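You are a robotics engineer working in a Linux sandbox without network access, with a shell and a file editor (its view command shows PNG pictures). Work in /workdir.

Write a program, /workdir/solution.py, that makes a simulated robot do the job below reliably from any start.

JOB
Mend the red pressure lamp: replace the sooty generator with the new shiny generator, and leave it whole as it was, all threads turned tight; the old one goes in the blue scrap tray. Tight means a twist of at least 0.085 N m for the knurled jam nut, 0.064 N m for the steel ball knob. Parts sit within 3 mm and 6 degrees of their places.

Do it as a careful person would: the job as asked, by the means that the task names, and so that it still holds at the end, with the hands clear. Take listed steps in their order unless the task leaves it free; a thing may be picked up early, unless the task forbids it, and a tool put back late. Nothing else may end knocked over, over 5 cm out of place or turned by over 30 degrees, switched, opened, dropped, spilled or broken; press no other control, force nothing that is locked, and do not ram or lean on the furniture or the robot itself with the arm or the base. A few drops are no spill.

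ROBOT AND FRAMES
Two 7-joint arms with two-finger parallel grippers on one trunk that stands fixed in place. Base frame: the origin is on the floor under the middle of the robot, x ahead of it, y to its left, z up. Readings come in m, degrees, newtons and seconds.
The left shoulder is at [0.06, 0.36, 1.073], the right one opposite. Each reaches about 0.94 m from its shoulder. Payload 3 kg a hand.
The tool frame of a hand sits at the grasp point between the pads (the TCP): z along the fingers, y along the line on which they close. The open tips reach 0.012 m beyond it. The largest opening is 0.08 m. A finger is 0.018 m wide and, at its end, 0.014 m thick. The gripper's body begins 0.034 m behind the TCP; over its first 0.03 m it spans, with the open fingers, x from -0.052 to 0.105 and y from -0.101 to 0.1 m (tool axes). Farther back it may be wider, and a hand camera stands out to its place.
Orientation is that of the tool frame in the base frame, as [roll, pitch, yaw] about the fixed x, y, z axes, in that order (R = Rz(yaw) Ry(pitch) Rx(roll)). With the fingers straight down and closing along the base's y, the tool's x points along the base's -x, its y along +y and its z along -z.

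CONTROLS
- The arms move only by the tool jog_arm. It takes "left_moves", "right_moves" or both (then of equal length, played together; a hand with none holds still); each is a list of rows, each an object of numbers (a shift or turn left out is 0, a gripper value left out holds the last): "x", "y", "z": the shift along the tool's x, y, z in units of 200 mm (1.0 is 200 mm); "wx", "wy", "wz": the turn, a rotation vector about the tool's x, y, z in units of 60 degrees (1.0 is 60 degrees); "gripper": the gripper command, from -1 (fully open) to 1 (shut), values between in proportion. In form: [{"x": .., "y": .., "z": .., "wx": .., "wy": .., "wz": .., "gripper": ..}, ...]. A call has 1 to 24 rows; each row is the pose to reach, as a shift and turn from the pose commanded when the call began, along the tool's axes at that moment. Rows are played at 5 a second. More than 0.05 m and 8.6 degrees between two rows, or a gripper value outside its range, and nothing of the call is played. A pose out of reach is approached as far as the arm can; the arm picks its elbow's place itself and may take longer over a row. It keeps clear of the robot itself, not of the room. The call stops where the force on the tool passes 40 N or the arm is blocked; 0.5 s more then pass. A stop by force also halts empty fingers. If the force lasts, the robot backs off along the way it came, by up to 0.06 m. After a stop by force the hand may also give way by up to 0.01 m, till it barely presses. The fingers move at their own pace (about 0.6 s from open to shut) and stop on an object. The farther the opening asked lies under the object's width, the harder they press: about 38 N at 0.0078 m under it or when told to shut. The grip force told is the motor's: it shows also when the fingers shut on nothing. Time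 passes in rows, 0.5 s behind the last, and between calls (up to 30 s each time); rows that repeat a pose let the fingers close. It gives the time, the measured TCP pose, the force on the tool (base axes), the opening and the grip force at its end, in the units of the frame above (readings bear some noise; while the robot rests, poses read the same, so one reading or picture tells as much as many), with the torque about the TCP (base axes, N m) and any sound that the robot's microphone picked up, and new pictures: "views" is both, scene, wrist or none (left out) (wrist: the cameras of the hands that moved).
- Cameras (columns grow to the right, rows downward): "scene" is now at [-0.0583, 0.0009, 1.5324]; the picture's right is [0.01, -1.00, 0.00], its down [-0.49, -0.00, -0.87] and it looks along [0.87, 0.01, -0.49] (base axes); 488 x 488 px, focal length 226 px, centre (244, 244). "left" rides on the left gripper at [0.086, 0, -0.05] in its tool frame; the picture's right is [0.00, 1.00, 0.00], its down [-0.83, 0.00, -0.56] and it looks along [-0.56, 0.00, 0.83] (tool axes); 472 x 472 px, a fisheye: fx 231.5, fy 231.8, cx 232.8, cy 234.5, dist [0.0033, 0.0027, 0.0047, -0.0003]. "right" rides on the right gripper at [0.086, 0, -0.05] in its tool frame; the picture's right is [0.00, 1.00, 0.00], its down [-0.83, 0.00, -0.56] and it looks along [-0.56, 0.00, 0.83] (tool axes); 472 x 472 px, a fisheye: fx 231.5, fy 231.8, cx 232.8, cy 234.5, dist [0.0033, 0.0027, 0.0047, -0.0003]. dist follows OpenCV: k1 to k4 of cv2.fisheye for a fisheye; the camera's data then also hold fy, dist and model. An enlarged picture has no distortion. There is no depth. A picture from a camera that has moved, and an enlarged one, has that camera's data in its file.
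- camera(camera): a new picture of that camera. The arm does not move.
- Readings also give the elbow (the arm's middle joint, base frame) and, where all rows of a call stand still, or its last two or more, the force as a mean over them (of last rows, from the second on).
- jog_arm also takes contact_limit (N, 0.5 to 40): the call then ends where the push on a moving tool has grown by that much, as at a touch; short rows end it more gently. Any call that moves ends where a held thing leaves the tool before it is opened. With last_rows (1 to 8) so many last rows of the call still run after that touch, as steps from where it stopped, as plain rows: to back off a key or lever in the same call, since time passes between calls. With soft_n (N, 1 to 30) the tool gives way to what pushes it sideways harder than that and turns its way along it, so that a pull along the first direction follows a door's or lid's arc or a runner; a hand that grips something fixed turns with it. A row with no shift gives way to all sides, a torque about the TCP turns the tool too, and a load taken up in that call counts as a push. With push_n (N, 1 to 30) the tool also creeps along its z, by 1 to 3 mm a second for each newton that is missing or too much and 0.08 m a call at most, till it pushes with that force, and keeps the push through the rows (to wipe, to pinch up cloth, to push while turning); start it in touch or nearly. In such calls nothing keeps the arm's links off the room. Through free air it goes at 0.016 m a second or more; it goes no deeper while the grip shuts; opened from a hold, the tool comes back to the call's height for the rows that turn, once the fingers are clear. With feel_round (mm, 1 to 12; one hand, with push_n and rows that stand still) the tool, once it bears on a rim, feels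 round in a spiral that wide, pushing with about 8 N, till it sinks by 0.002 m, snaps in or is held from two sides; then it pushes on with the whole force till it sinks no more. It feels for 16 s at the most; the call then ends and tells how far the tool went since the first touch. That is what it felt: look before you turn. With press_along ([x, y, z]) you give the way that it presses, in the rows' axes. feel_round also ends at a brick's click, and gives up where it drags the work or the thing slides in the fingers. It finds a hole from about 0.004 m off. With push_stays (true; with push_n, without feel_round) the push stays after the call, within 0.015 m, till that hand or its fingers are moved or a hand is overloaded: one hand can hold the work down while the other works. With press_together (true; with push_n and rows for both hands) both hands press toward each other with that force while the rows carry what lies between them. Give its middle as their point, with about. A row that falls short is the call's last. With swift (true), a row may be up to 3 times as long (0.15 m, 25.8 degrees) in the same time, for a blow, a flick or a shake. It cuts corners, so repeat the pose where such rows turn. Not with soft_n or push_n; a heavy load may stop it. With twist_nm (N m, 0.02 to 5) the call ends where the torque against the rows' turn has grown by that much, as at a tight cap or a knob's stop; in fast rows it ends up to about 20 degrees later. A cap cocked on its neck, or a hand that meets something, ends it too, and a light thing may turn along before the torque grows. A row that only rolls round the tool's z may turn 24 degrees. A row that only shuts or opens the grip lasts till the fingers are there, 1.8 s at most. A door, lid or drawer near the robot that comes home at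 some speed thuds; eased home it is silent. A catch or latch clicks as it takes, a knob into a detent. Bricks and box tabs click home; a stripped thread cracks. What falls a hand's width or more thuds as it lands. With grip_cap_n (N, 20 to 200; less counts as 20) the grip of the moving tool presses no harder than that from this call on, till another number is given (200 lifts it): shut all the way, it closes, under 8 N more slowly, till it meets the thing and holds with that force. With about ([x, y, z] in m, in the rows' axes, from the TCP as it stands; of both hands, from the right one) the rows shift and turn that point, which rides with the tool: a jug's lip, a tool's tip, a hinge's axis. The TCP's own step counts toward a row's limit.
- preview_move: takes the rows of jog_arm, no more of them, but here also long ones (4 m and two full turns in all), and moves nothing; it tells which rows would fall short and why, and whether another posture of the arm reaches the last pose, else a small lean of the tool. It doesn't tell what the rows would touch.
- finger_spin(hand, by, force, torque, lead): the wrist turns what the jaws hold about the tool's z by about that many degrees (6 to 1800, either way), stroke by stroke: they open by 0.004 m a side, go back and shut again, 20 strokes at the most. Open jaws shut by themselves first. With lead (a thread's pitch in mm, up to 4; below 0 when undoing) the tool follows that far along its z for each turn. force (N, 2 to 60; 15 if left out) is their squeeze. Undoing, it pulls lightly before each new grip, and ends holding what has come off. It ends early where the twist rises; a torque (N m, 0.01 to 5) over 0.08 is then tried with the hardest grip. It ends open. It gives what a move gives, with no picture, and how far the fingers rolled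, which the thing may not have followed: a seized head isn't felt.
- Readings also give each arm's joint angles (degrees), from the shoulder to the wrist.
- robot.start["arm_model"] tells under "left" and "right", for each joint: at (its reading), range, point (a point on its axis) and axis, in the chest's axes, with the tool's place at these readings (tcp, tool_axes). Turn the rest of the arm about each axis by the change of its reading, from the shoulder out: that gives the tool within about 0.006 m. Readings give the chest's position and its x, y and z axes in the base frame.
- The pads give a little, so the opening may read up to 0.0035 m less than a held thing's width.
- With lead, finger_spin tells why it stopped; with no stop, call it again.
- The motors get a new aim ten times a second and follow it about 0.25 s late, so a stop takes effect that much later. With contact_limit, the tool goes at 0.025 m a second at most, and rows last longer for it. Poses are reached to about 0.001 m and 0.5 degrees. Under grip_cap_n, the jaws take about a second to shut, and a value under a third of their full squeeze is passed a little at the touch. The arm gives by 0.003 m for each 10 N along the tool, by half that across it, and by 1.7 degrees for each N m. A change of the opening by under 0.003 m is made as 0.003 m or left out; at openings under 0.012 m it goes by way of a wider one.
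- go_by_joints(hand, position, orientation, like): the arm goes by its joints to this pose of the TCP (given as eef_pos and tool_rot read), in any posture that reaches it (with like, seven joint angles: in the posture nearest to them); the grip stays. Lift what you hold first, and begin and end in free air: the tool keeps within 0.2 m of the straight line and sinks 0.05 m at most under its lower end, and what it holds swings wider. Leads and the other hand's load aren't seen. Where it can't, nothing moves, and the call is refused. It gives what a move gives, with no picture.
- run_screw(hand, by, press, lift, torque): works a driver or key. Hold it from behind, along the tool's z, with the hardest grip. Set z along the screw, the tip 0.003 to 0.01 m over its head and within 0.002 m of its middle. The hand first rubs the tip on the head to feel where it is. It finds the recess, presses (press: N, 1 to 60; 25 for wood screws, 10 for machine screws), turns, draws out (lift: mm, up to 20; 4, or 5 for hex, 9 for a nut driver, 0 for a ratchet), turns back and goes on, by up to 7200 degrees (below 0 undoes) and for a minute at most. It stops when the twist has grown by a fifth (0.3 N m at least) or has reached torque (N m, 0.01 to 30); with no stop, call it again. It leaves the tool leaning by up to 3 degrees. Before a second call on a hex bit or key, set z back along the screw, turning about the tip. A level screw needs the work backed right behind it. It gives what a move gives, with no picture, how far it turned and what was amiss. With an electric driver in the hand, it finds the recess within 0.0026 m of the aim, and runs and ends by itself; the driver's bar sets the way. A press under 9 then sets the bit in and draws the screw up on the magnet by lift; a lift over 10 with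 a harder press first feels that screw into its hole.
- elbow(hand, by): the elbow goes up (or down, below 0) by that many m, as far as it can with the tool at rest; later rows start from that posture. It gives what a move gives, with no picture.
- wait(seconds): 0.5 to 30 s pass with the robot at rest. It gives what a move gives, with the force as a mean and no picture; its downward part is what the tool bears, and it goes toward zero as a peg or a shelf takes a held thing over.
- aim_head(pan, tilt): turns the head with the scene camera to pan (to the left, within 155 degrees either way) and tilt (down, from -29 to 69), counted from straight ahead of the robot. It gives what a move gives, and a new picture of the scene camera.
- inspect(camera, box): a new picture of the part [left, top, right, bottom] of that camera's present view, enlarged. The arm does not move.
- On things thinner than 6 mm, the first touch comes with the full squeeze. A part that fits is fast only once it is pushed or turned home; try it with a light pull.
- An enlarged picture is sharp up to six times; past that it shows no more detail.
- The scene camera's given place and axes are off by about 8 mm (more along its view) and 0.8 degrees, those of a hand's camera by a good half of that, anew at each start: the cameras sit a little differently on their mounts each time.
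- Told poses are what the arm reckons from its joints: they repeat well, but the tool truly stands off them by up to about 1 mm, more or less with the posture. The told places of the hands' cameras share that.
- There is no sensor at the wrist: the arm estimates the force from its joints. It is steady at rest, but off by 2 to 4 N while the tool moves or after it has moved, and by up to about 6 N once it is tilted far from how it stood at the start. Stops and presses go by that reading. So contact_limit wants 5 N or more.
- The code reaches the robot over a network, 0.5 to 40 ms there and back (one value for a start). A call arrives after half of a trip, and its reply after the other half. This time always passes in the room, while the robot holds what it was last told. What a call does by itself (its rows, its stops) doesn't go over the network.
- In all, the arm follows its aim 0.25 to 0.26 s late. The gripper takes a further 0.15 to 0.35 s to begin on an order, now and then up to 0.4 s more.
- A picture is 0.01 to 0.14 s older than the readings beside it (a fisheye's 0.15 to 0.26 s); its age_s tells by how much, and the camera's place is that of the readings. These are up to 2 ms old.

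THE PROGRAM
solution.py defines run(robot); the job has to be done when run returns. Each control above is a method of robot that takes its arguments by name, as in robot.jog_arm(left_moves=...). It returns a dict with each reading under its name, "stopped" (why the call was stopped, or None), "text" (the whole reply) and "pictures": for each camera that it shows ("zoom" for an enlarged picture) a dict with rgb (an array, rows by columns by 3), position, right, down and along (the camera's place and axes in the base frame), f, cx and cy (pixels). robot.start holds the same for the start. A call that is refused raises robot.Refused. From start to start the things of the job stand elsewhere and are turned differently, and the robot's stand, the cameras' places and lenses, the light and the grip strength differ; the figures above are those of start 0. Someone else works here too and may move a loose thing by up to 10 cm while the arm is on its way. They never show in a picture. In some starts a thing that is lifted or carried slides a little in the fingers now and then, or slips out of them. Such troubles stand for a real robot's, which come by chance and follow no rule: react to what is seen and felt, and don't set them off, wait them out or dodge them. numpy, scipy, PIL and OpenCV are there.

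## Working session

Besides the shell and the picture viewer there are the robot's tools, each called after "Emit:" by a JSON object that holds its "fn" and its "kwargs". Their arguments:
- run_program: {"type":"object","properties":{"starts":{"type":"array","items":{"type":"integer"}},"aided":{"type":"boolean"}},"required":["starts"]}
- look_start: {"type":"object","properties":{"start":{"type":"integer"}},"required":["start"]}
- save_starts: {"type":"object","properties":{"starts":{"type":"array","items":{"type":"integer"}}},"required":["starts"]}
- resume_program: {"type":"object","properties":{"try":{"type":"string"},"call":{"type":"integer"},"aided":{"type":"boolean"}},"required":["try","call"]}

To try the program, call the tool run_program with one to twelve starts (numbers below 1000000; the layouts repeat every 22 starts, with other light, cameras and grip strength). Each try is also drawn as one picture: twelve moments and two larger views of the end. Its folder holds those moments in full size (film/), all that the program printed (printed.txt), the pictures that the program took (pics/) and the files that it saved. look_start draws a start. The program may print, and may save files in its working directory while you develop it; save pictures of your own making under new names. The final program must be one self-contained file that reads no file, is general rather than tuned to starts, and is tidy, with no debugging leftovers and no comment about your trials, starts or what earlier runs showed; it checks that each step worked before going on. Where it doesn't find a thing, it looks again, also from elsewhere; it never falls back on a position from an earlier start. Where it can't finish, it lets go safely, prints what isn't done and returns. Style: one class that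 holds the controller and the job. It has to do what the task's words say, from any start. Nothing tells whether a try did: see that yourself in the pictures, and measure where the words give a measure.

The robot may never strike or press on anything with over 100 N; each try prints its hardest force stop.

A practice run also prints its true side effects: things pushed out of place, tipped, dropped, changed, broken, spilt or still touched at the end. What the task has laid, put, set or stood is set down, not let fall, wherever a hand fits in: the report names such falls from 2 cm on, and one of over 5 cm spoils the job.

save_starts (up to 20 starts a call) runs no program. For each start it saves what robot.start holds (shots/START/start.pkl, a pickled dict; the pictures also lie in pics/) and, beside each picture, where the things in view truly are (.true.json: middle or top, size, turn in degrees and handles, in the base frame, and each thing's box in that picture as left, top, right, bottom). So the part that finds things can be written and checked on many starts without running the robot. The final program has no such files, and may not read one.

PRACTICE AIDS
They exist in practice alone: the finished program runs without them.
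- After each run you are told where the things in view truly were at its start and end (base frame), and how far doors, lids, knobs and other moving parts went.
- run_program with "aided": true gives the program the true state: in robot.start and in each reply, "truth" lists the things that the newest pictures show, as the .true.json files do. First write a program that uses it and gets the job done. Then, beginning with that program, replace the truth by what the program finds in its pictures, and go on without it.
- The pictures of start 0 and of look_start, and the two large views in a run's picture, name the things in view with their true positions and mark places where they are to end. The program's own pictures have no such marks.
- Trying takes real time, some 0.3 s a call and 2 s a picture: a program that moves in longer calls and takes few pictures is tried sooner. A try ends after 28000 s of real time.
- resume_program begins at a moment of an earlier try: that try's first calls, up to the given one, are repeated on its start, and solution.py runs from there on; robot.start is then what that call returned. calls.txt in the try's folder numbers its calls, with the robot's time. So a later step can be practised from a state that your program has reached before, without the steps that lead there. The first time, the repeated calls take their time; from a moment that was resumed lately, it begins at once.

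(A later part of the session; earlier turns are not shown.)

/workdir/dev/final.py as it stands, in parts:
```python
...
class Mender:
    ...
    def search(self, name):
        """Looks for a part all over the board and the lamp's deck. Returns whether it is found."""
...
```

Emit:
{"fn": "run_program", "kwargs": {"starts": [0,1,2,4,5,8,9,11,12,14,15,16], "aided": true}}

```text
start 0: the program ran to its end; ended at 379 s after 126 calls; force stops 1, the hardest at 49 N; side effects: rl burner on the floor; rl hood on the floor; rl ball nut on the floor; rl globe broken; picture: runs/043_start0/film.png
truly, at the start (base frame, m): shiny generator middle [0.695, 0.025, 0.877], turned -90.0 degrees; preheater cup middle [0.728, 0.16, 0.984], turned -90.0 degrees; dusty glass globe middle [0.755, 0.16, 0.995], turned -90.0 degrees; red enamel hood middle [0.755, 0.16, 1.064], turned -90.0 degrees; knurled jam nut middle [0.728, 0.16, 0.963], turned -90.0 degrees; tarnished burner middle [0.742, 0.16, 1.024], turned -90.0 degrees; steel ball knob middle [0.755, 0.16, 1.103], turned -90.0 degrees; scrap top [0.81, -0.045, 0.836], turned -90.0 degrees
truly, at the end (base frame, m): shiny generator middle [0.695, 0.025, 0.877], turned -90.0 degrees; preheater cup middle [0.732, 0.153, 0.984], turned -20.0 degrees; dusty glass globe middle [8.051, -6.75, -60.006], turned 146.0 degrees; red enamel hood middle [0.396, 0.664, 0.035], turned -69.0 degrees; knurled jam nut middle [0.731, 0.153, 0.963], turned -87.0 degrees; tarnished burner middle [0.366, 0.636, 0.055], turned -54.0 degrees; steel ball knob middle [0.423, 0.685, 0.014], turned -83.0 degrees; scrap top [0.81, -0.045, 0.836], turned -90.0 degrees; red lamp fount middle [0.758, 0.154, 0.896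], turned -87.0 degrees; repair board middle [0.755, 0.16, 0.833], turned -90.0 degrees; filler cap middle [0.963, 0.197, 0.968], turned -90.0 degrees; looped generator tube middle [1.03, 0.196, 1.069], turned -90.0 degrees
truly, parts that move: fuel valve wheel turns from 0 (shut) to 180 (open) degrees: 0 at the start, 0 to 0 on the way, 0 at the end; lantern bail turns from 0 (shut) to 160 (open) degrees: -0 at the start, -0 to -0 on the way, -0 at the end; generator jam nut turns from 0 (shut) to 1440 (open) degrees: 0 at the start, 0 to 0 on the way, 0 at the end
practice drop ('take off the knob', 0.28, 0)
   (call 46)
Trying to take off the knob: the knob slipped out of the fingers
   (call 74)
Trying to take off the knob: stopped in row 11 (left hand): the force on the tool passed its limit at 49 N (the readings are from after the stop); the commanded pose is now the measured one
   (call 89)
Trying to take off the knob: the knob slipped out of the fingers
   (call 123)
Trying to take off the knob: the knob is not between the fingers
Not done: take off the knob, take off the hood, see how the lamp is turned, take off the globe, pull the burner, take off the cup, unscrew the jam nut, scrap the sooty generator, fit the new generator, tighten the jam nut, fit the cup, fit the burner, fit the globe, fit the hood, tighten the knob
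calls 126 t 379.3

start 1: the program ran to its end; ended at 300 s after 91 calls; force stops 0; side effects: rl ball nut on the floor; picture: runs/043_start1/film.png
truly, at the start (base frame, m): shiny generator middle [0.695, 0.075, 0.877], turned -90.0 degrees; preheater cup middle [0.728, 0.21, 0.984], turned -90.0 degrees; dusty glass globe middle [0.755, 0.21, 0.995], turned -90.0 degrees; red enamel hood middle [0.755, 0.21, 1.064], turned -90.0 degrees; knurled jam nut middle [0.728, 0.21, 0.963], turned -90.0 degrees; tarnished burner middle [0.742, 0.21, 1.024], turned -90.0 degrees; steel ball knob middle [0.755, 0.21, 1.103], turned -90.0 degrees; scrap top [0.783, 0.054, 0.836], turned 91.0 degrees
truly, at the end (base frame, m): shiny generator middle [0.695, 0.075, 0.877], turned -90.0 degrees; preheater cup middle [0.728, 0.21, 0.984], turned -90.0 degrees; dusty glass globe middle [0.755, 0.21, 0.995], turned -90.0 degrees; red enamel hood middle [0.755, 0.21, 1.064], turned -90.0 degrees; knurled jam nut middle [0.728, 0.21, 0.963], turned -90.0 degrees; tarnished burner middle [0.742, 0.21, 1.024], turned -90.0 degrees; steel ball knob middle [0.237, 0.683, 0.012], turned 155.0 degrees; scrap top [0.783, 0.054, 0.836], turned 91.0 degrees; red lamp fount middle [0.754, 0.21, 0.896], turned -90.0 degrees; repair board middle [0.755, 0.21, 0.833], turned -90.0 degrees; filler cap middle [0.963, 0.247, 0.968], turned -90.0 degrees; looped generator tube middle [1.03, 0.246, 1.069], turned -90.0 degrees
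truly, parts that move: lantern bail turns from 0 (shut) to 160 (open) degrees: -0 at the start, -0 to -0 on the way, -0 at the end; generator jam nut turns from 0 (shut) to 1440 (open) degrees: 0 at the start, 0 to 0 on the way, 0 at the end; fuel valve wheel turns from 0 (shut) to 180 (open) degrees: 0 at the start, 0 to 0 on the way, 0 at the end
practice drop ('take off the knob', 0.28, 0.09)
   (call 50)
Trying to take off the knob: the knob slipped out of the fingers
   (call 86)
Trying to take off the knob: the hand has no room round the knob
   (call 87)
Trying to take off the knob: the hand has no room round the knob
   (call 88)
Trying to take off the knob: the hand has no room round the knob
Not done: take off the knob, take off the hood, see how the lamp is turned, take off the globe, pull the burner, take off the cup, unscrew the jam nut, scrap the sooty generator, fit the new generator, tighten the jam nut, fit the cup, fit the burner, fit the globe, fit the hood, tighten the knob
calls 91 t 300.2

start 2: the program ran to its end; ended at 1327 s after 757 calls; force stops 0; side effects: rl ball nut on the floor; picture: runs/043_start2/film.png
truly, at the start (base frame, m): shiny generator middle [0.695, -0.025, 0.877], turned -90.0 degrees; preheater cup middle [0.728, 0.11, 0.984], turned -90.0 degrees; dusty glass globe middle [0.755, 0.11, 0.995], turned -90.0 degrees; red enamel hood middle [0.755, 0.11, 1.064], turned -90.0 degrees; knurled jam nut middle [0.728, 0.11, 0.963], turned -90.0 degrees; tarnished burner middle [0.742, 0.11, 1.024], turned -90.0 degrees; steel ball knob middle [0.755, 0.11, 1.103], turned -90.0 degrees; sooty generator middle [0.728, 0.11, 0.989], turned -90.0 degrees; scrap top [0.761, -0.067, 0.836], turned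 93.0 degrees
truly, at the end (base frame, m): shiny generator middle [0.728, 0.11, 0.989], turned -96.0 degrees; preheater cup middle [0.728, 0.11, 0.984], turned -99.0 degrees; dusty glass globe middle [0.756, 0.106, 0.995], turned -93.0 degrees; red enamel hood middle [0.756, 0.106, 1.064], turned -97.0 degrees; knurled jam nut middle [0.729, 0.11, 0.963], turned 53.0 degrees; tarnished burner middle [0.742, 0.108, 1.024], turned -98.0 degrees; steel ball knob middle [0.489, -0.259, 0.013], turned 126.0 degrees; sooty generator middle [0.763, -0.083, 0.84], turned -159.0 degrees; scrap top [0.761, -0.078, 0.836], turned 95.0 degrees; red lamp fount middle [0.755, 0.106, 0.896], turned -98.0 degrees; repair board middle [0.755, 0.11, 0.833], turned -90.0 degrees; filler cap middle [0.963, 0.147, 0.968], turned -90.0 degrees; looped generator tube middle [1.03, 0.146, 1.069], turned -90.0 degrees
truly, parts that move: fuel valve wheel turns from 0 (shut) to 180 (open) degrees: 0 at the start, 0 to 0 on the way, 0 at the end; lantern bail turns from 0 (shut) to 160 (open) degrees: -0 at the start, -0 to -0 on the way, -0 at the end; generator jam nut turns from 0 (shut) to 1440 (open) degrees: 0 at the start, 0 to 0 on the way, 0 at the end; right mantle holder turns from 0 (shut) to 8 (open) degrees: -0 at the start, -0 to -0 on the way, -0 at the end; left mantle holder turns from 0 (shut) to 8 (open) degrees: 0 at the start, 0 to 0 on the way, 0 at the end; pump plunger slides from 0 (shut) to 90 (open) mm: 0 at the start, 0 to 0 on the way, 0 at the end; lighter trigger slides from 0 (shut) to 9 (open) mm: -0 at the start, -0 to -0 on the way, -0 at the end
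practice drop ('tighten the knob', 0.1, 0)
   (call 641)
Trying to tighten the knob: the knob slipped out of the fingers
   (call 735)
Trying to tighten the knob: the knob is not between the fingers
   (call 751)
Trying to tighten the knob: the knob is not between the fingers
   (call 754)
Trying to tighten the knob: the hand has no room round the knob
Not done: tighten the knob
calls 757 t 1327.2

start 4: the program ran to its end; ended at 1337 s after 721 calls; force stops 0; side effects: none; picture: runs/043_start4/film.png
truly, at the start (base frame, m): shiny generator middle [0.595, -0.025, 0.877], turned -90.0 degrees; preheater cup middle [0.628, 0.11, 0.984], turned -90.0 degrees; dusty glass globe middle [0.655, 0.11, 0.995], turned -90.0 degrees; red enamel hood middle [0.655, 0.11, 1.064], turned -90.0 degrees; knurled jam nut middle [0.628, 0.11, 0.963], turned -90.0 degrees; tarnished burner middle [0.642, 0.11, 1.024], turned -90.0 degrees; steel ball knob middle [0.655, 0.11, 1.103], turned -90.0 degrees; scrap top [0.71, -0.095, 0.836], turned -90.0 degrees
truly, at the end (base frame, m): shiny generator middle [0.63, 0.109, 0.989], turned -97.0 degrees; preheater cup middle [0.629, 0.109, 0.984], turned -89.0 degrees; dusty glass globe middle [0.656, 0.108, 0.995], turned -59.0 degrees; red enamel hood middle [0.657, 0.108, 1.064], turned -88.0 degrees; knurled jam nut middle [0.63, 0.109, 0.963], turned 46.0 degrees; tarnished burner middle [0.643, 0.108, 1.024], turned -94.0 degrees; steel ball knob middle [0.657, 0.107, 1.103], turned -99.0 degrees; sooty generator middle [0.711, -0.095, 0.84], turned 25.0 degrees; scrap top [0.711, -0.095, 0.836], turned -90.0 degrees; red lamp fount middle [0.656, 0.107, 0.896], turned -95.0 degrees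; repair board middle [0.655, 0.11, 0.833], turned -90.0 degrees; filler cap middle [0.863, 0.147, 0.968], turned -90.0 degrees; blue scrap tray middle [0.711, -0.095, 0.843], turned -90.0 degrees; looped generator tube middle [0.93, 0.146, 1.069], turned -90.0 degrees
truly, parts that move: lantern bail turns from 0 (shut) to 160 (open) degrees: -0 at the start, -0 to -0 on the way, -0 at the end; generator jam nut turns from 0 (shut) to 1440 (open) degrees: 0 at the start, 0 to 0 on the way, 0 at the end; fuel valve wheel turns from 0 (shut) to 180 (open) degrees: 0 at the start, 0 to 0 on the way, 0 at the end; right mantle holder turns from 0 (shut) to 8 (open) degrees: -0 at the start, -0 to -0 on the way, -0 at the end; left mantle holder turns from 0 (shut) to 8 (open) degrees: 0 at the start, 0 to 0 on the way, 0 at the end; pump plunger slides from 0 (shut) to 90 (open) mm: 0 at the start, 0 to 0 on the way, 0 at the end; lighter trigger slides from 0 (shut) to 9 (open) mm: -0 at the start, -0 to -0 on the way, -0 at the end
practice drop ('fit the hood', 0.08, 0)
   (call 98)
Trying to take off the globe: the globe slipped out of the fingers
   (call 639)
Trying to fit the hood: the hood slipped out of the fingers
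   (call 652)
Trying to fit the hood: the hood slipped out of the fingers
   (call 690)
Trying to tighten the knob: the knob slipped out of the fingers
The lamp is mended.
calls 721 t 1337.2

start 5: the program ran to its end; ended at 1752 s after 944 calls; force stops 0; side effects: none; picture: runs/043_start5/film.png
truly, at the start (base frame, m): shiny generator middle [0.695, 0.025, 0.877], turned -90.0 degrees; preheater cup middle [0.728, 0.16, 0.984], turned -90.0 degrees; dusty glass globe middle [0.755, 0.16, 0.995], turned -90.0 degrees; red enamel hood middle [0.755, 0.16, 1.064], turned -90.0 degrees; steel ball knob middle [0.755, 0.16, 1.103], turned -90.0 degrees; scrap top [0.718, -0.069, 0.836], turned -47.0 degrees
truly, at the end (base frame, m): shiny generator middle [0.731, 0.161, 0.989], turned -98.0 degrees; preheater cup middle [0.731, 0.161, 0.984], turned -101.0 degrees; dusty glass globe middle [0.757, 0.155, 0.995], turned -94.0 degrees; red enamel hood middle [0.757, 0.154, 1.064], turned -98.0 degrees; knurled jam nut middle [0.731, 0.16, 0.963], turned 161.0 degrees; tarnished burner middle [0.744, 0.158, 1.024], turned -100.0 degrees; steel ball knob middle [0.758, 0.156, 1.103], turned -72.0 degrees; sooty generator middle [0.714, -0.076, 0.84], turned -135.0 degrees; scrap top [0.718, -0.069, 0.836], turned -47.0 degrees; red lamp fount middle [0.757, 0.156, 0.896], turned -100.0 degrees; repair board middle [0.755, 0.16, 0.833], turned -90.0 degrees; filler cap middle [0.963, 0.197, 0.968], turned -90.0 degrees; blue scrap tray middle [0.718, -0.069, 0.843], turned -47.0 degrees; looped generator tube middle [1.03, 0.196, 1.069], turned -90.0 degrees
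truly, parts that move: lantern bail turns from 0 (shut) to 160 (open) degrees: -0 at the start, -0 to -0 on the way, -0 at the end; generator jam nut turns from 0 (shut) to 1440 (open) degrees: 0 at the start, 0 to 0 on the way, 0 at the end; fuel valve wheel turns from 0 (shut) to 180 (open) degrees: 0 at the start, 0 to 0 on the way, 0 at the end; right mantle holder turns from 0 (shut) to 8 (open) degrees: -0 at the start, -0 to -0 on the way, -0 at the end; left mantle holder turns from 0 (shut) to 8 (open) degrees: 0 at the start, 0 to 0 on the way, 0 at the end; pump plunger slides from 0 (shut) to 90 (open) mm: 0 at the start, 0 to 0 on the way, 0 at the end; lighter trigger slides from 0 (shut) to 9 (open) mm: -0 at the start, -0 to -0 on the way, -0 at the end
practice drop ('take off the hood', 0.25, 0)
   (call 71)
Trying to take off the hood: the hood slipped out of the fingers
   (call 544)
Trying to tighten the jam nut: the nut does not tighten
The lamp is mended.
calls 944 t 1752.0

start 8: the program ran to its end; ended at 469 s after 191 calls; force stops 0; side effects: none; picture: runs/043_start8/film.png
truly, at the start (base frame, m): shiny generator middle [0.595, -0.125, 0.877], turned -90.0 degrees; preheater cup middle [0.628, 0.01, 0.984], turned -90.0 degrees; dusty glass globe middle [0.655, 0.01, 0.995], turned -90.0 degrees; red enamel hood middle [0.655, 0.01, 1.064], turned -90.0 degrees; knurled jam nut middle [0.628, 0.01, 0.963], turned -90.0 degrees; steel ball knob middle [0.655, 0.01, 1.103], turned -90.0 degrees; scrap top [0.639, -0.212, 0.836], turned 155.0 degrees; red lamp fount middle [0.654, 0.01, 0.896], turned -90.0 degrees; lantern mantle middle [0.951, 0.074, 1.089], turned -90.0 degrees; looped generator tube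 middle [0.93, 0.046, 1.069], turned -90.0 degrees
truly, at the end (base frame, m): shiny generator middle [0.595, -0.125, 0.877], turned -90.0 degrees; preheater cup middle [0.628, 0.011, 0.984], turned -90.0 degrees; dusty glass globe middle [0.709, 0.168, 0.882], turned -98.0 degrees; red enamel hood middle [0.609, 0.23, 0.858], turned -116.0 degrees; knurled jam nut middle [0.628, 0.01, 0.963], turned -90.0 degrees; tarnished burner middle [0.697, 0.17, 0.914], turned -89.0 degrees; steel ball knob middle [0.568, 0.116, 0.843], turned 180.0 degrees; sooty generator middle [0.628, 0.01, 0.989], turned -89.0 degrees; scrap top [0.639, -0.212, 0.836], turned 155.0 degrees; blue scrap tray middle [0.639, -0.212, 0.843], turned 155.0 degrees; red lamp fount middle [0.654, 0.01, 0.896], turned -90.0 degrees; repair board middle [0.655, 0.01, 0.833], turned -90.0 degrees; filler cap middle [0.863, 0.047, 0.968], turned -90.0 degrees; looped generator tube middle [0.93, 0.046, 1.069], turned -90.0 degrees
truly, parts that move: fuel valve wheel turns from 0 (shut) to 180 (open) degrees: 0 at the start, 0 to 0 on the way, 0 at the end; lantern bail turns from 0 (shut) to 160 (open) degrees: -0 at the start, -0 to -0 on the way, -0 at the end; generator jam nut turns from 0 (shut) to 1440 (open) degrees: 0 at the start, 0 to 0 on the way, 0 at the end; right mantle holder turns from 0 (shut) to 8 (open) degrees: -0 at the start, -0 to -0 on the way, -0 at the end; left mantle holder turns from 0 (shut) to 8 (open) degrees: 0 at the start, 0 to 0 on the way, 0 at the end
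practice drop ('take off the cup', 0.21, 0)
   (call 163)
Trying to take off the cup: the cup slipped out of the fingers
   (call 169)
Trying to take off the cup: the hand has no room round the cup
   (call 178)
Trying to take off the cup: the hand has no room round the cup
   (call 188)
Trying to take off the cup: the hand has no room round the cup
Not done: take off the cup, unscrew the jam nut, scrap the sooty generator, fit the new generator, tighten the jam nut, fit the cup, fit the burner, fit the globe, fit the hood, tighten the knob
calls 191 t 469.3

start 9: the program ran to its end; ended at 1317 s after 677 calls; force stops 0; side effects: none; picture: runs/043_start9/film.png
truly, at the start (base frame, m): shiny generator middle [0.695, 0.025, 0.877], turned -90.0 degrees; preheater cup middle [0.728, 0.16, 0.984], turned -90.0 degrees; dusty glass globe middle [0.755, 0.16, 0.995], turned -90.0 degrees; red enamel hood middle [0.755, 0.16, 1.064], turned -90.0 degrees; knurled jam nut middle [0.728, 0.16, 0.963], turned -90.0 degrees; tarnished burner middle [0.742, 0.16, 1.024], turned -90.0 degrees; steel ball knob middle [0.755, 0.16, 1.103], turned -90.0 degrees; scrap top [0.81, -0.045, 0.836], turned -90.0 degrees
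truly, at the end (base frame, m): shiny generator middle [0.728, 0.162, 0.989], turned -102.0 degrees; preheater cup middle [0.727, 0.163, 0.984], turned -101.0 degrees; dusty glass globe middle [0.754, 0.158, 0.995], turned -96.0 degrees; red enamel hood middle [0.754, 0.158, 1.064], turned -101.0 degrees; knurled jam nut middle [0.728, 0.163, 0.963], turned 18.0 degrees; tarnished burner middle [0.741, 0.16, 1.024], turned -101.0 degrees; steel ball knob middle [0.754, 0.157, 1.103], turned -103.0 degrees; sooty generator middle [0.814, -0.036, 0.84], turned 32.0 degrees; scrap top [0.81, -0.045, 0.836], turned -90.0 degrees; red lamp fount middle [0.753, 0.157, 0.896], turned -101.0 degrees; repair board middle [0.755, 0.16, 0.833], turned -90.0 degrees; filler cap middle [0.963, 0.197, 0.968], turned -90.0 degrees; looped generator tube middle [1.03, 0.196, 1.069], turned -90.0 degrees
truly, parts that move: lantern bail turns from 0 (shut) to 160 (open) degrees: -0 at the start, -0 to -0 on the way, -0 at the end; generator jam nut turns from 0 (shut) to 1440 (open) degrees: 0 at the start, 0 to 0 on the way, 0 at the end; fuel valve wheel turns from 0 (shut) to 180 (open) degrees: 0 at the start, 0 to 0 on the way, 0 at the end; right mantle holder turns from 0 (shut) to 8 (open) degrees: -0 at the start, -0 to -0 on the way, -0 at the end; left mantle holder turns from 0 (shut) to 8 (open) degrees: 0 at the start, 0 to 0 on the way, 0 at the end; pump plunger slides from 0 (shut) to 90 (open) mm: 0 at the start, 0 to 0 on the way, 0 at the end; lighter trigger slides from 0 (shut) to 9 (open) mm: -0 at the start, -0 to -0 on the way, -0 at the end
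practice drop ('fit the cup', 0.19, 0)
   (call 542)
Trying to fit the cup: the cup slipped out of the fingers
The lamp is mended.
calls 677 t 1317.4

start 11: the program ran to its end; ended at 707 s after 340 calls; force stops 0; side effects: none; picture: runs/043_start11/film.png
truly, at the start (base frame, m): shiny generator middle [0.695, 0.025, 0.877], turned -90.0 degrees; preheater cup middle [0.728, 0.16, 0.984], turned -90.0 degrees; dusty glass globe middle [0.755, 0.16, 0.995], turned -90.0 degrees; red enamel hood middle [0.755, 0.16, 1.064], turned -90.0 degrees; knurled jam nut middle [0.728, 0.16, 0.963], turned -90.0 degrees; tarnished burner middle [0.742, 0.16, 1.024], turned -90.0 degrees; steel ball knob middle [0.755, 0.16, 1.103], turned -90.0 degrees; scrap top [0.706, -0.051, 0.836], turned 7.0 degrees
truly, at the end (base frame, m): shiny generator middle [0.695, 0.025, 0.877], turned -90.0 degrees; preheater cup middle [0.782, 0.164, 0.954], turned -59.0 degrees; dusty glass globe middle [0.81, 0.319, 0.882], turned -97.0 degrees; red enamel hood middle [0.709, 0.38, 0.858], turned -115.0 degrees; knurled jam nut middle [0.751, 0.12, 0.96], turned 12.0 degrees; tarnished burner middle [0.797, 0.32, 0.914], turned -90.0 degrees; steel ball knob middle [0.668, 0.265, 0.843], turned -167.0 degrees; sooty generator middle [0.728, 0.16, 0.989], turned -84.0 degrees; scrap top [0.706, -0.051, 0.836], turned 7.0 degrees; red lamp fount middle [0.754, 0.163, 0.896], turned -84.0 degrees; repair board middle [0.755, 0.16, 0.833], turned -90.0 degrees; filler cap middle [0.963, 0.197, 0.968], turned -90.0 degrees; looped generator tube middle [1.03, 0.196, 1.069], turned -90.0 degrees; blue scrap tray middle [0.706, -0.051, 0.843], turned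 7.0 degrees
truly, parts that move: lantern bail turns from 0 (shut) to 160 (open) degrees: -0 at the start, -0 to -0 on the way, -0 at the end; generator jam nut turns from 0 (shut) to 1440 (open) degrees: 0 at the start, 0 to 0 on the way, 0 at the end; fuel valve wheel turns from 0 (shut) to 180 (open) degrees: 0 at the start, 0 to 0 on the way, 0 at the end; right mantle holder turns from 0 (shut) to 8 (open) degrees: -0 at the start, -0 to -0 on the way, -0 at the end; left mantle holder turns from 0 (shut) to 8 (open) degrees: 0 at the start, 0 to 0 on the way, 0 at the end
practice drop ('unscrew the jam nut', 0.21, 0.02)
   (call 283)
Trying to unscrew the jam nut: the nut slipped out of the fingers
   (call 335)
Trying to unscrew the jam nut: the hand has no room round the nut
   (call 336)
Trying to unscrew the jam nut: the hand has no room round the nut
   (call 337)
Trying to unscrew the jam nut: the hand has no room round the nut
Not done: unscrew the jam nut, scrap the sooty generator, fit the new generator, tighten the jam nut, fit the cup, fit the burner, fit the globe, fit the hood, tighten the knob
calls 340 t 707.1

start 12: the program ran to its end; ended at 609 s after 367 calls; force stops 0; side effects: none; picture: runs/043_start12/film.png
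truly, at the start (base frame, m): shiny generator middle [0.695, 0.025, 0.877], turned -90.0 degrees; preheater cup middle [0.728, 0.16, 0.984], turned -90.0 degrees; dusty glass globe middle [0.755, 0.16, 0.995], turned -90.0 degrees; red enamel hood middle [0.755, 0.16, 1.064], turned -90.0 degrees; knurled jam nut middle [0.728, 0.16, 0.963], turned -90.0 degrees; tarnished burner middle [0.742, 0.16, 1.024], turned -90.0 degrees; steel ball knob middle [0.755, 0.16, 1.103], turned -90.0 degrees; scrap top [0.693, -0.069, 0.836], turned -66.0 degrees
truly, at the end (base frame, m): shiny generator middle [0.695, 0.025, 0.877], turned -90.0 degrees; preheater cup middle [0.728, 0.16, 0.984], turned -90.0 degrees; dusty glass globe middle [0.808, 0.316, 0.882], turned -87.0 degrees; red enamel hood middle [0.709, 0.38, 0.858], turned -115.0 degrees; knurled jam nut middle [0.728, 0.16, 0.963], turned -90.0 degrees; tarnished burner middle [0.742, 0.16, 1.024], turned -90.0 degrees; steel ball knob middle [0.669, 0.267, 0.843], turned -166.0 degrees; scrap top [0.693, -0.069, 0.836], turned -66.0 degrees; red lamp fount middle [0.754, 0.16, 0.896], turned -90.0 degrees; repair board middle [0.755, 0.16, 0.833], turned -90.0 degrees; filler cap middle [0.963, 0.197, 0.968], turned -90.0 degrees; blue scrap tray middle [0.693, -0.069, 0.843], turned -66.0 degrees; looped generator tube middle [1.03, 0.196, 1.069], turned -90.0 degrees
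truly, parts that move: fuel valve wheel turns from 0 (shut) to 180 (open) degrees: 0 at the start, 0 to 0 on the way, 0 at the end; lantern bail turns from 0 (shut) to 160 (open) degrees: -0 at the start, -0 to -0 on the way, -0 at the end; generator jam nut turns from 0 (shut) to 1440 (open) degrees: 0 at the start, 0 to 0 on the way, 0 at the end; right mantle holder turns from 0 (shut) to 8 (open) degrees: -0 at the start, -0 to -0 on the way, -0 at the end; left mantle holder turns from 0 (shut) to 8 (open) degrees: 0 at the start, 0 to 0 on the way, 0 at the end
practice drop ('tighten the jam nut', 0.17, 0)
   (call 98)
Trying to take off the globe: the globe slipped out of the fingers
   (call 173)
Trying to take off the globe: the globe does not go into its place
   (call 238)
Trying to take off the globe: the globe does not go into its place
   (call 303)
Trying to take off the globe: the globe does not go into its place
Not done: take off the globe, pull the burner, take off the cup, unscrew the jam nut, scrap the sooty generator, fit the new generator, tighten the jam nut, fit the cup, fit the burner, fit the globe, fit the hood, tighten the knob
calls 367 t 609.3

start 14: the program ran to its end; ended at 1321 s after 682 calls; force stops 0; side effects: none; picture: runs/043_start14/film.png
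truly, at the start (base frame, m): shiny generator middle [0.645, -0.075, 0.877], turned -90.0 degrees; preheater cup middle [0.678, 0.06, 0.984], turned -90.0 degrees; dusty glass globe middle [0.705, 0.06, 0.995], turned -90.0 degrees; red enamel hood middle [0.705, 0.06, 1.064], turned -90.0 degrees; knurled jam nut middle [0.678, 0.06, 0.963], turned -90.0 degrees; steel ball knob middle [0.705, 0.06, 1.103], turned -90.0 degrees; scrap top [0.76, -0.145, 0.836], turned -90.0 degrees
truly, at the end (base frame, m): shiny generator middle [0.679, 0.059, 0.989], turned -96.0 degrees; preheater cup middle [0.678, 0.059, 0.984], turned -96.0 degrees; dusty glass globe middle [0.705, 0.057, 0.995], turned -89.0 degrees; red enamel hood middle [0.705, 0.057, 1.064], turned -96.0 degrees; knurled jam nut middle [0.679, 0.059, 0.963], turned 51.0 degrees; tarnished burner middle [0.692, 0.057, 1.024], turned -95.0 degrees; steel ball knob middle [0.706, 0.056, 1.103], turned -87.0 degrees; sooty generator middle [0.765, -0.141, 0.84], turned 32.0 degrees; scrap top [0.761, -0.145, 0.836], turned -90.0 degrees; red lamp fount middle [0.705, 0.056, 0.896], turned -96.0 degrees; repair board middle [0.705, 0.06, 0.833], turned -90.0 degrees; filler cap middle [0.913, 0.097, 0.968], turned -90.0 degrees; blue scrap tray middle [0.761, -0.145, 0.843], turned -90.0 degrees; looped generator tube middle [0.98, 0.096, 1.069], turned -90.0 degrees
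truly, parts that move: fuel valve wheel turns from 0 (shut) to 180 (open) degrees: 0 at the start, 0 to 0 on the way, 0 at the end; lantern bail turns from 0 (shut) to 160 (open) degrees: -0 at the start, -0 to -0 on the way, -0 at the end; generator jam nut turns from 0 (shut) to 1440 (open) degrees: 0 at the start, 0 to 0 on the way, 0 at the end; right mantle holder turns from 0 (shut) to 8 (open) degrees: -0 at the start, -0 to -0 on the way, -0 at the end; left mantle holder turns from 0 (shut) to 8 (open) degrees: 0 at the start, 0 to 0 on the way, 0 at the end; pump plunger slides from 0 (shut) to 90 (open) mm: 0 at the start, 0 to 0 on the way, 0 at the end; lighter trigger slides from 0 (shut) to 9 (open) mm: -0 at the start, -0 to -0 on the way, -0 at the end
practice drop ('fit the new generator', 0.09, 0)
   (call 331)
Trying to fit the new generator: the new generator slipped out of the fingers
The lamp is mended.
calls 682 t 1321.2

start 15: the program ran to its end; ended at 1129 s after 543 calls; force stops 0; side effects: none; picture: runs/043_start15/film.png
truly, at the start (base frame, m): shiny generator middle [0.695, 0.025, 0.877], turned -90.0 degrees; preheater cup middle [0.728, 0.16, 0.984], turned -90.0 degrees; dusty glass globe middle [0.755, 0.16, 0.995], turned -90.0 degrees; red enamel hood middle [0.755, 0.16, 1.064], turned -90.0 degrees; knurled jam nut middle [0.728, 0.16, 0.963], turned -90.0 degrees; tarnished burner middle [0.742, 0.16, 1.024], turned -90.0 degrees; steel ball knob middle [0.755, 0.16, 1.103], turned -90.0 degrees; sooty generator middle [0.728, 0.16, 0.989], turned -90.0 degrees; scrap top [0.81, -0.045, 0.836], turned -90.0 degrees
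truly, at the end (base frame, m): shiny generator middle [0.728, 0.158, 0.989], turned -94.0 degrees; preheater cup middle [0.727, 0.158, 0.988], turned -92.0 degrees; dusty glass globe middle [0.754, 0.158, 0.995], turned -86.0 degrees; red enamel hood middle [0.754, 0.158, 1.064], turned -92.0 degrees; knurled jam nut middle [0.728, 0.158, 0.967], turned 75.0 degrees; tarnished burner middle [0.741, 0.157, 1.024], turned -92.0 degrees; steel ball knob middle [0.755, 0.157, 1.103], turned -100.0 degrees; sooty generator middle [0.816, -0.039, 0.84], turned 32.0 degrees; scrap top [0.81, -0.045, 0.836], turned -90.0 degrees; red lamp fount middle [0.754, 0.157, 0.896], turned -93.0 degrees; repair board middle [0.755, 0.16, 0.833], turned -90.0 degrees; filler cap middle [0.963, 0.197, 0.968], turned -90.0 degrees; looped generator tube middle [1.03, 0.196, 1.069], turned -90.0 degrees
truly, parts that move: fuel valve wheel turns from 0 (shut) to 180 (open) degrees: 0 at the start, 0 to 0 on the way, 0 at the end; lantern bail turns from 0 (shut) to 160 (open) degrees: -0 at the start, -0 to -0 on the way, -0 at the end; generator jam nut turns from 0 (shut) to 1440 (open) degrees: 0 at the start, 0 to 0 on the way, 0 at the end; right mantle holder turns from 0 (shut) to 8 (open) degrees: -0 at the start, -0 to -0 on the way, -0 at the end; left mantle holder turns from 0 (shut) to 8 (open) degrees: 0 at the start, 0 to 0 on the way, 0 at the end; pump plunger slides from 0 (shut) to 90 (open) mm: 0 at the start, 0 to 0 on the way, 0 at the end; lighter trigger slides from 0 (shut) to 9 (open) mm: -0 at the start, -0 to -0 on the way, -0 at the end
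practice drop ('fit the new generator', 0.2, 0.05)
The lamp is mended.
calls 543 t 1129.0

start 16: the program ran to its end; ended at 759 s after 367 calls; force stops 0; side effects: rl worn was dropped, not set down; picture: runs/043_start16/film.png
truly, at the start (base frame, m): shiny generator middle [0.695, -0.075, 0.877], turned -90.0 degrees; preheater cup middle [0.728, 0.06, 0.984], turned -90.0 degrees; dusty glass globe middle [0.755, 0.06, 0.995], turned -90.0 degrees; red enamel hood middle [0.755, 0.06, 1.064], turned -90.0 degrees; knurled jam nut middle [0.728, 0.06, 0.963], turned -90.0 degrees; tarnished burner middle [0.742, 0.06, 1.024], turned -90.0 degrees; steel ball knob middle [0.755, 0.06, 1.103], turned -90.0 degrees; scrap top [0.81, -0.145, 0.836], turned -90.0 degrees
truly, at the end (base frame, m): shiny generator middle [0.695, -0.075, 0.877], turned -90.0 degrees; preheater cup middle [0.781, 0.062, 0.954], turned -60.0 degrees; dusty glass globe middle [0.809, 0.219, 0.882], turned -97.0 degrees; red enamel hood middle [0.708, 0.28, 0.858], turned -115.0 degrees; knurled jam nut middle [0.762, 0.03, 0.962], turned 61.0 degrees; tarnished burner middle [0.797, 0.22, 0.914], turned -91.0 degrees; steel ball knob middle [0.667, 0.166, 0.843], turned -166.0 degrees; sooty generator middle [0.723, -0.032, 0.836], turned -126.0 degrees; scrap top [0.81, -0.145, 0.836], turned -90.0 degrees; red lamp fount middle [0.754, 0.061, 0.896], turned -85.0 degrees; repair board middle [0.755, 0.06, 0.833], turned -90.0 degrees; filler cap middle [0.963, 0.097, 0.968], turned -90.0 degrees; looped generator tube middle [1.03, 0.096, 1.069], turned -90.0 degrees
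truly, parts that move: lantern bail turns from 0 (shut) to 160 (open) degrees: -0 at the start, -0 to -0 on the way, -0 at the end; fuel valve wheel turns from 0 (shut) to 180 (open) degrees: 0 at the start, 0 to 0 on the way, 0 at the end; generator jam nut turns from 0 (shut) to 1440 (open) degrees: 0 at the start, 0 to 0 on the way, 0 at the end; pump plunger slides from 0 (shut) to 90 (open) mm: 0 at the start, 0 to 0 on the way, 0 at the end
practice drop ('scrap the sooty generator', 0.15, 0.1)
   (call 302)
Trying to scrap the sooty generator: the old generator slipped out of the fingers
   (call 342)
Trying to scrap the sooty generator: the hand has no room round the old generator
   (call 354)
Trying to scrap the sooty generator: the hand has no room round the old generator
   (call 366)
Trying to scrap the sooty generator: the hand has no room round the old generator
Not done: scrap the sooty generator, fit the new generator, tighten the jam nut, fit the cup, fit the burner, fit the globe, fit the hood, tighten the knob
calls 367 t 758.7
```

```bash
cd /workdir; sed -n '/===== tighten the jam nut/,/===== fit the cup/p' runs/043_start15/log.txt | cut -c1-175 | sed 's/ q \[.*\]//' | head -60
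```

```text
===== tighten the jam nut call 342 cpu 15
343 714.7 jog_ l 2  [-27.5, -0.7, 289.9] 68 F [0, -1, 1] op 22.2 0 
344 720.1 jog_ l 24  [3.9, -24.7, 290.5] -90 F [1, -1, 0] op 31.2 0 
345 721.2 jog_ l 3  [6.7, -28.6, 288.3] -110 F [0, -2, -2] op 31.2 0 
346 722.4 jog_ l 3  [7.1, -27.6, 209.3] -110 F [0, -1, 0] op 31.2 0 
   see 348 pic 50 nut  [7.0, -28.2, 115.0] sup 0.80  moved [-0.2, 0.0, 0.0]  err [0.3, -0.8, 0.9] true yaw 126.0 tilt 0
349 724.3 jog_ l 1  [7.4, -28.2, 186.5] -110 F [0, -2, 0] op 31.2 0 
350 726.8 jog_ l 2 {'contact_limit': 7} [6.8, -28.0, 138.2] -110 F [0, -2, 0] op 31.2 0 
351 727.5 jog_ l 1  [7.4, -28.9, 138.6] -110 F [0, -1, 0] op 31.2 0 
352 729.1 jog_ l 1 {'grip_cap_n': 30} [7.1, -28.8, 138.4] -110 F [0, -2, 0] op 20.1 27 
353 730.8 jog_ l 6 {'contact_limit': 12} [7.1, -28.7, 168.4] -110 F [0, -1, -2] op 20.1 27 
354 732.4 jog_ l 5  [7.4, -29.0, 240.7] -110 F [0, -2, -2] op 20.1 28 
   see 356 pic 51 nut held [7.4, -28.2, 217.6] sup 0.79  moved [0.2, 0.0, 0.0]  err [-0.3, 0.2, 0.5] true yaw 126.0 tilt 0
   see 356 pic 51 nut held [7.4, -28.2, 217.6] sup 0.79  moved [0.2, 0.0, 7.0]  err [-0.3, 0.2, 0.5] true yaw 126.0 tilt 0
357 734.8 jog_ l 2  [-27.9, -1.7, 241.7] -108 F [0, -1, -1] op 20.1 27 
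358 735.7 jog_ l 1 {'contact_limit': 8} [-26.7, -2.5, 231.6] -108 F [1, -1, 0] op 20.1 27 
   see 360 pic 52 nut held [-26.7, -1.9, 208.4] sup 0.76  moved [0.0, 0.0, 0.0]  err [0.6, -0.5, 0.4] true yaw 128.0 tilt 0
   see 360 pic 52 nut held [-26.7, -1.9, 208.4] sup 0.76  moved [0.0, -0.0, 7.0]  err [0.6, -0.5, 0.3] true yaw 128.0 tilt 0
   see 361 pic 53 gallery  [-1.0, 3.0, 0.0] sup 0.68  moved [0.8, -0.2, 0.0]  err [1.3, -0.5, 0.9] true yaw 8.0 tilt 0
362 737.8 jog_ l 1 {'contact_limit': 10} [-26.0, -1.5, 231.4] -108 F [0, -1, 0] op 20.1 27 
363 742.3 jog_ l 20 {'contact_limit': 6} [-26.7, -2.3, 152.9] -108 F [1, -2, -1] op 20.1 27 
364 744.0 jog_ l 8 {'contact_limit': 5} [-26.6, -2.0, 147.7] -108 F [1, -1, 1] op 20.1 27 STOP stopped in row 6 (left hand): the force on the t
365 745.1 jog_ l 1 {'grip_cap_n': 200} [-27.4, -2.8, 147.7] -108 F [2, -2, 0] op 31.1 0 
   see 367 pic 54 gallery  [-1.2, 3.3, 0.0] sup 0.70  moved [-0.1, 0.2, 0.0]  err [0.2, -0.3, 0.9] true yaw 8.0 tilt 0
368 747.0 jog_ l 1  [-25.9, -1.0, 143.2] -108 F [1, -2, -1] op 31.1 0 
369 748.6 jog_ l 1 {'grip_cap_n': 20} [-26.2, -1.0, 143.2] -108 F [1, -2, -1] op 20.2 19 
370 751.2 jog_ l 10  [-26.7, -2.4, 143.2] -180 F [1, 0, -1] op 20.2 19 
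371 752.4 jog_ l 1 {'grip_cap_n': 200} [-26.8, -2.5, 143.2] -180 F [1, 0, -1] op 31.2 0 
   see 373 pic 55 gallery  [0.1, 1.7, 0.0] sup 0.72  moved [1.3, -1.6, 0.0]  err [0.4, -0.9, 0.9] true yaw 9.0 tilt 0
374 756.1 jog_ l 9  [-26.1, -0.8, 142.6] -107 F [0, -2, -1] op 31.2 0 
375 757.5 jog_ l 1 {'grip_cap_n': 20} [-26.0, -1.0, 142.8] -108 F [1, -2, -1] op 20.0 19 
376 760.0 jog_ l 10  [-27.4, -2.5, 142.8] 180 F [-1, -3, 0] op 19.9 19 
377 761.0 jog_ l 1 {'grip_cap_n': 200} [-26.9, -1.6, 142.8] -180 F [0, -1, 1] op 30.9 0 
   see 379 pic 56 gallery  [-1.8, 1.1, 0.0] sup 0.72  moved [-1.9, -0.5, 0.0]  err [0.5, -0.4, 0.9] true yaw 7.0 tilt 0
380 764.5 jog_ l 9  [-25.4, -1.4, 143.0] -108 F [1, -1, -1] op 30.9 0 
381 765.9 jog_ l 1 {'grip_cap_n': 20} [-25.8, -1.5, 143.0] -108 F [1, -1, 2] op 20.7 18 
382 768.4 jog_ l 10  [-28.0, -3.7, 142.9] 180 F [3, -2, 4] op 20.7 19 
383 770.0 jog_ l 1 {'grip_cap_n': 200} [-28.3, -4.0, 142.8] 180 F [2, -1, 0] op 30.7 0 
   see 385 pic 57 gallery  [-2.6, -1.6, 0.0] sup 0.68  moved [-0.8, -2.7, 0.0]  err [0.7, -0.1, 0.9] true yaw 5.0 tilt 0
386 773.5 jog_ l 9  [-24.8, 0.7, 138.8] -107 F [0, -2, 1] op 30.6 0 
387 775.0 jog_ l 1 {'grip_cap_n': 200} [-24.1, -0.1, 139.0] -107 F [3, -2, 2] op 19.5 39 
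388 778.2 jog_ l 13 {'twist_nm': 0.25} [-24.2, -0.8, 138.7] -131 F [4, -4, 1] op 19.5 39 
   see 390 pic 58 gallery  [-1.9, -2.8, 0.0] sup 0.70  moved [0.7, -1.3, 0.0]  err [0.4, -0.4, 0.9] true yaw 5.0 tilt 0
391 782.5 jog_ l 13 {'twist_nm': 0.25} [-24.6, -0.9, 138.6] -155 F [0, -4, 1] op 19.4 39 
   see 393 pic 59 gallery  [-3.5, -1.4, 0.0] sup 0.70  moved [-1.6, 1.5, 0.0]  err [0.9, 0.1, 0.9] true yaw 4.0 tilt 0
394 786.8 jog_ l 13 {'twist_nm': 0.25} [-25.0, -1.2, 138.6] -179 F [0, -4, 1] op 19.4 40 
   see 396 pic 60 gallery  [-4.3, 0.3, 0.0] sup 0.70  moved [-0.8, 1.6, 0.0]  err [1.1, -0.3, 0.9] true yaw 3.0 tilt 0
397 789.1 jog_ l 1 {'grip_cap_n': 200} [-24.3, 1.1, 137.6] -179 F [1, -1, 1] op 31.4 0 
398 791.5 jog_ l 9  [-27.0, -1.0, 139.4] -108 F [1, -2, -1] op 31.4 0 
399 792.6 jog_ l 1 {'grip_cap_n': 200} [-26.5, -2.5, 139.1] -108 F [0, -3, -2] op 20.0 39 
400 796.2 jog_ l 13 {'twist_nm': 0.25} [-26.2, -2.9, 139.0] -132 F [2, -3, -1] op 20.0 39 
   see 402 pic 61 gallery  [-0.6, -2.4, 0.0] sup 0.73  moved [3.7, -2.7, 0.0]  err [0.7, 0.0, 0.9] true yaw 3.0 tilt 0
403 798.5 jog_ l 1 {'grip_cap_n': 200} [-26.9, -2.1, 139.0] -132 F [2, -1, 0] op 31.0 0 
404 800.2 jog_ l 5  [-26.3, -1.6, 209.3] -132 F [2, -1, -2] op 31.0 0 
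   see 406 pic 62 nut  [-28.3, -4.3, 116.0] sup 0.67  moved [-1.8, -2.8, 0.0]  err [0.1, -0.9, -3.1] true yaw 170.0 tilt 0
   see 407 pic 63 gallery  [-0.9, -2.6, 0.0] sup 0.81  moved [-0.3, -0.2, 0.0]  err [0.4, -0.2, 0.9] true yaw 3.0 tilt 0
408 802.8 jog_ l 4  [-25.4, -1.4, 360.1] -132 F [0, 0, -1] op 31.0 0 
409 805.6 jog_ l 11  [-140.2, 129.2, 360.7] -60 F [2, 1, 2] op 31.0 0 
410 806.3 jog_ l 1  [-139.2, 130.4, 359.8] -60 F [0, 0, 2] op 31.0 0 
===== fit the cup call 410 cpu 17
```

```bash
cd /workdir; cat > tools/nutlog.py <<'E'
import sys,re
for d in sys.argv[1:]:
    t=open(d+'/log.txt').read()
    if '===== tighten the jam nut' not in t: continue
    t=t[t.index('===== tighten the jam nut'):]; t=t[:t.index('===== fit the cup')] if '===== fit the cup' in t else t
    o=[]
    for l in t.split('\n'):
        m=re.search(r'see .* gallery .*true yaw (\S+)',l)
        if m: o.append(m.group(1)[:-2] if m.group(1).endswith('.0') else m.group(1))
        elif 'twist_nm' in l: o.append('T!' if 'STOP' in l else 't')
        elif 'TROUBLE' in l: o.append('TROUBLE')
        elif "grip_cap_n': 20}" in l: o.append('s')
        elif ' nut  [' in l and 'err' in l: o.append('nut-err'+re.search(r'err \[.*?, .*?, (\S+)\]',l).group(1))
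    print(d[5:],' '.join(o).replace('s ','s'))
E
python3 tools/nutlog.py runs/043_start{2,4,5,9,14,15} runs/041_start{6,10,13,17,19,3,7}
```

```text
043_start2 nut-err0.0 4 4 s3 s2 s1 s-2 s-6 s-6 s-7 s-8 s-8 s-8 s-8 s-9 s-9 s-8 s-8 s-8 t -8 t -8 t -9 t -9 t -9 t -9 t -9 t -9 t -9 T! t -9 t -9 t -9 T! T! nut-err0.0 -8
043_start4 nut-err-0.3 8 8 s8 s8 s7 s5 s4 s3 s2 s1 s1 s0 s0 s-1 s-2 s-2 s-3 s-3 t -3 t -3 t -3 t -3 t -3 t -3 t -3 t -3 t -4 t -4 T! t -4 t -4 t -4 t -5 T! T! nut-err-0.3 -4
043_start5 nut-err-0.1 9 9 s9 s7 s5 t 5 t 3 t 2 t 2 t 2 t 2 t 2 t 2 t 2 t 2 t 2 t 2 t 2 t 2 t 2 t 2 t 2 t 2 t 2 t 2 t 2 t 2 t 2 t 2 t 2 t 1 t 1 T! t 1 t 1 t 1 t 1 t 1 t 1 t 1 t 1 t 1 TROUBLE nut-err-1.1 ssssssssssssssssssssss10 10 11 s10 s9 s9 s9 s8 s7 s5 s4 s2 s0 s0 s-2 s-2 s-3 s-6 s-5 t -6 t -6 t -6 t -6 t -6 t -6 t -5 t -5 t -5 t -5 t -5 T! T! nut-err-0.1 -5
043_start9 nut-err0.4 7 7 s5 s5 s2 s0 s-2 s-3 s-4 s-4 s-5 s-5 s-6 s-6 s-6 s-5 s-5 s-5 t -5 t -5 t -5 t -5 t -5 t -5 t -5 T! t -5 t -5 t -5 t -5 t -5 T! t -5 T! T! nut-err0.4 -5
043_start14 nut-err1.0 3 3 s2 s2 s1 s0 s-2 s-2 s-3 s-4 s-4 s-8 s-8 s-7 s-7 s-7 s-7 s-7 t -7 t -7 t -7 t -7 t -7 t -7 t -7 t -7 t -7 t -7 t -7 T! t -7 T! T! nut-err1.0 -6
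043_start15 nut-err0.9 8 8 s9 s7 s5 t 5 t 4 t 3 t 3 nut-err-3.1 3
041_start6 nut-err-0.1 8 8 s8 s7 s6 s6 s7 s5 s4 s2 s2 s2 s1 s1 s1 s0 s0 s-2 t -1 t -1 t -3 t -2 t -2 t -2 t -2 t -2 t -3 t -2 T! t -2 t -3 T! T! nut-err-0.1 -3
041_start10 nut-err0.6 5 6 s6 s5 s5 s5 s4 s3 s1 s1 s1 s0 s0 s-1 s-1 s-2 s-2 s-2 t -2 t -2 t -2 t -2 t -3 t -3 t -3 T! t -3 t -3 t -3 t -3 t -3 T! T! nut-err0.6 -2
041_start13 nut-err0.7 5 5 s4 s4 s4 s2 s1 s-1 s-2 s-3 s-4 s-4 s-4 s-4 s-5 s-5 s-5 s-6 t -6 t -6 t -6 t -6 t -6 t -6 t -6 T! t -6 t -6 t -6 t -6 t -6 T! T! nut-err0.7 -6
041_start17 nut-err-0.2 4 4 s4 s4 s3 s3 s2 s1 s0 s-1 s-1 s-2 s-2 s-3 s-3 s-4 s-4 s-4 t -4 t -4 t -4 t -4 t -4 t -5 t -4 t -5 t -5 t -5 t -5 t -5 T! T! nut-err-0.2 -5
041_start19 nut-err-0.4 2 2 s2 s2 s2 s2 s2 s1 s1 s0 s-2 s-3 s-4 s-5 s-5 s-7 s-8 s-7 T! t -7 t -7 t -8 T! t -8 t -8 t -8 t -8 t -8 t -8 t -9 t -9 T! T! nut-err-0.4 -9
041_start3 nut-err0.1 2 2 s2 s1 s1 s1 s0 s-2 s-2 s-3 s-3 s-3 s-5 s-5 s-6 s-6 s-6 s-7 t -7 T! t -7 T! t -7 t -7 t -7 t -7 t -6 t -6 t -6 t -6 t -6 t -6 T! T! nut-err0.1 -5
041_start7 nut-err0.2 3 3 s3 s3 s2 s2 s1 s-1 s-1 s-2 s-3 s-3 s-3 s-4 s-4 s-4 s-5 s-5 t -5 T! t -5 t -5 t -5 t -5 t -5 t -5 t -5 T! t -5 t -5 t -5 t -5 T! T! nut-err0.2 -5
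```

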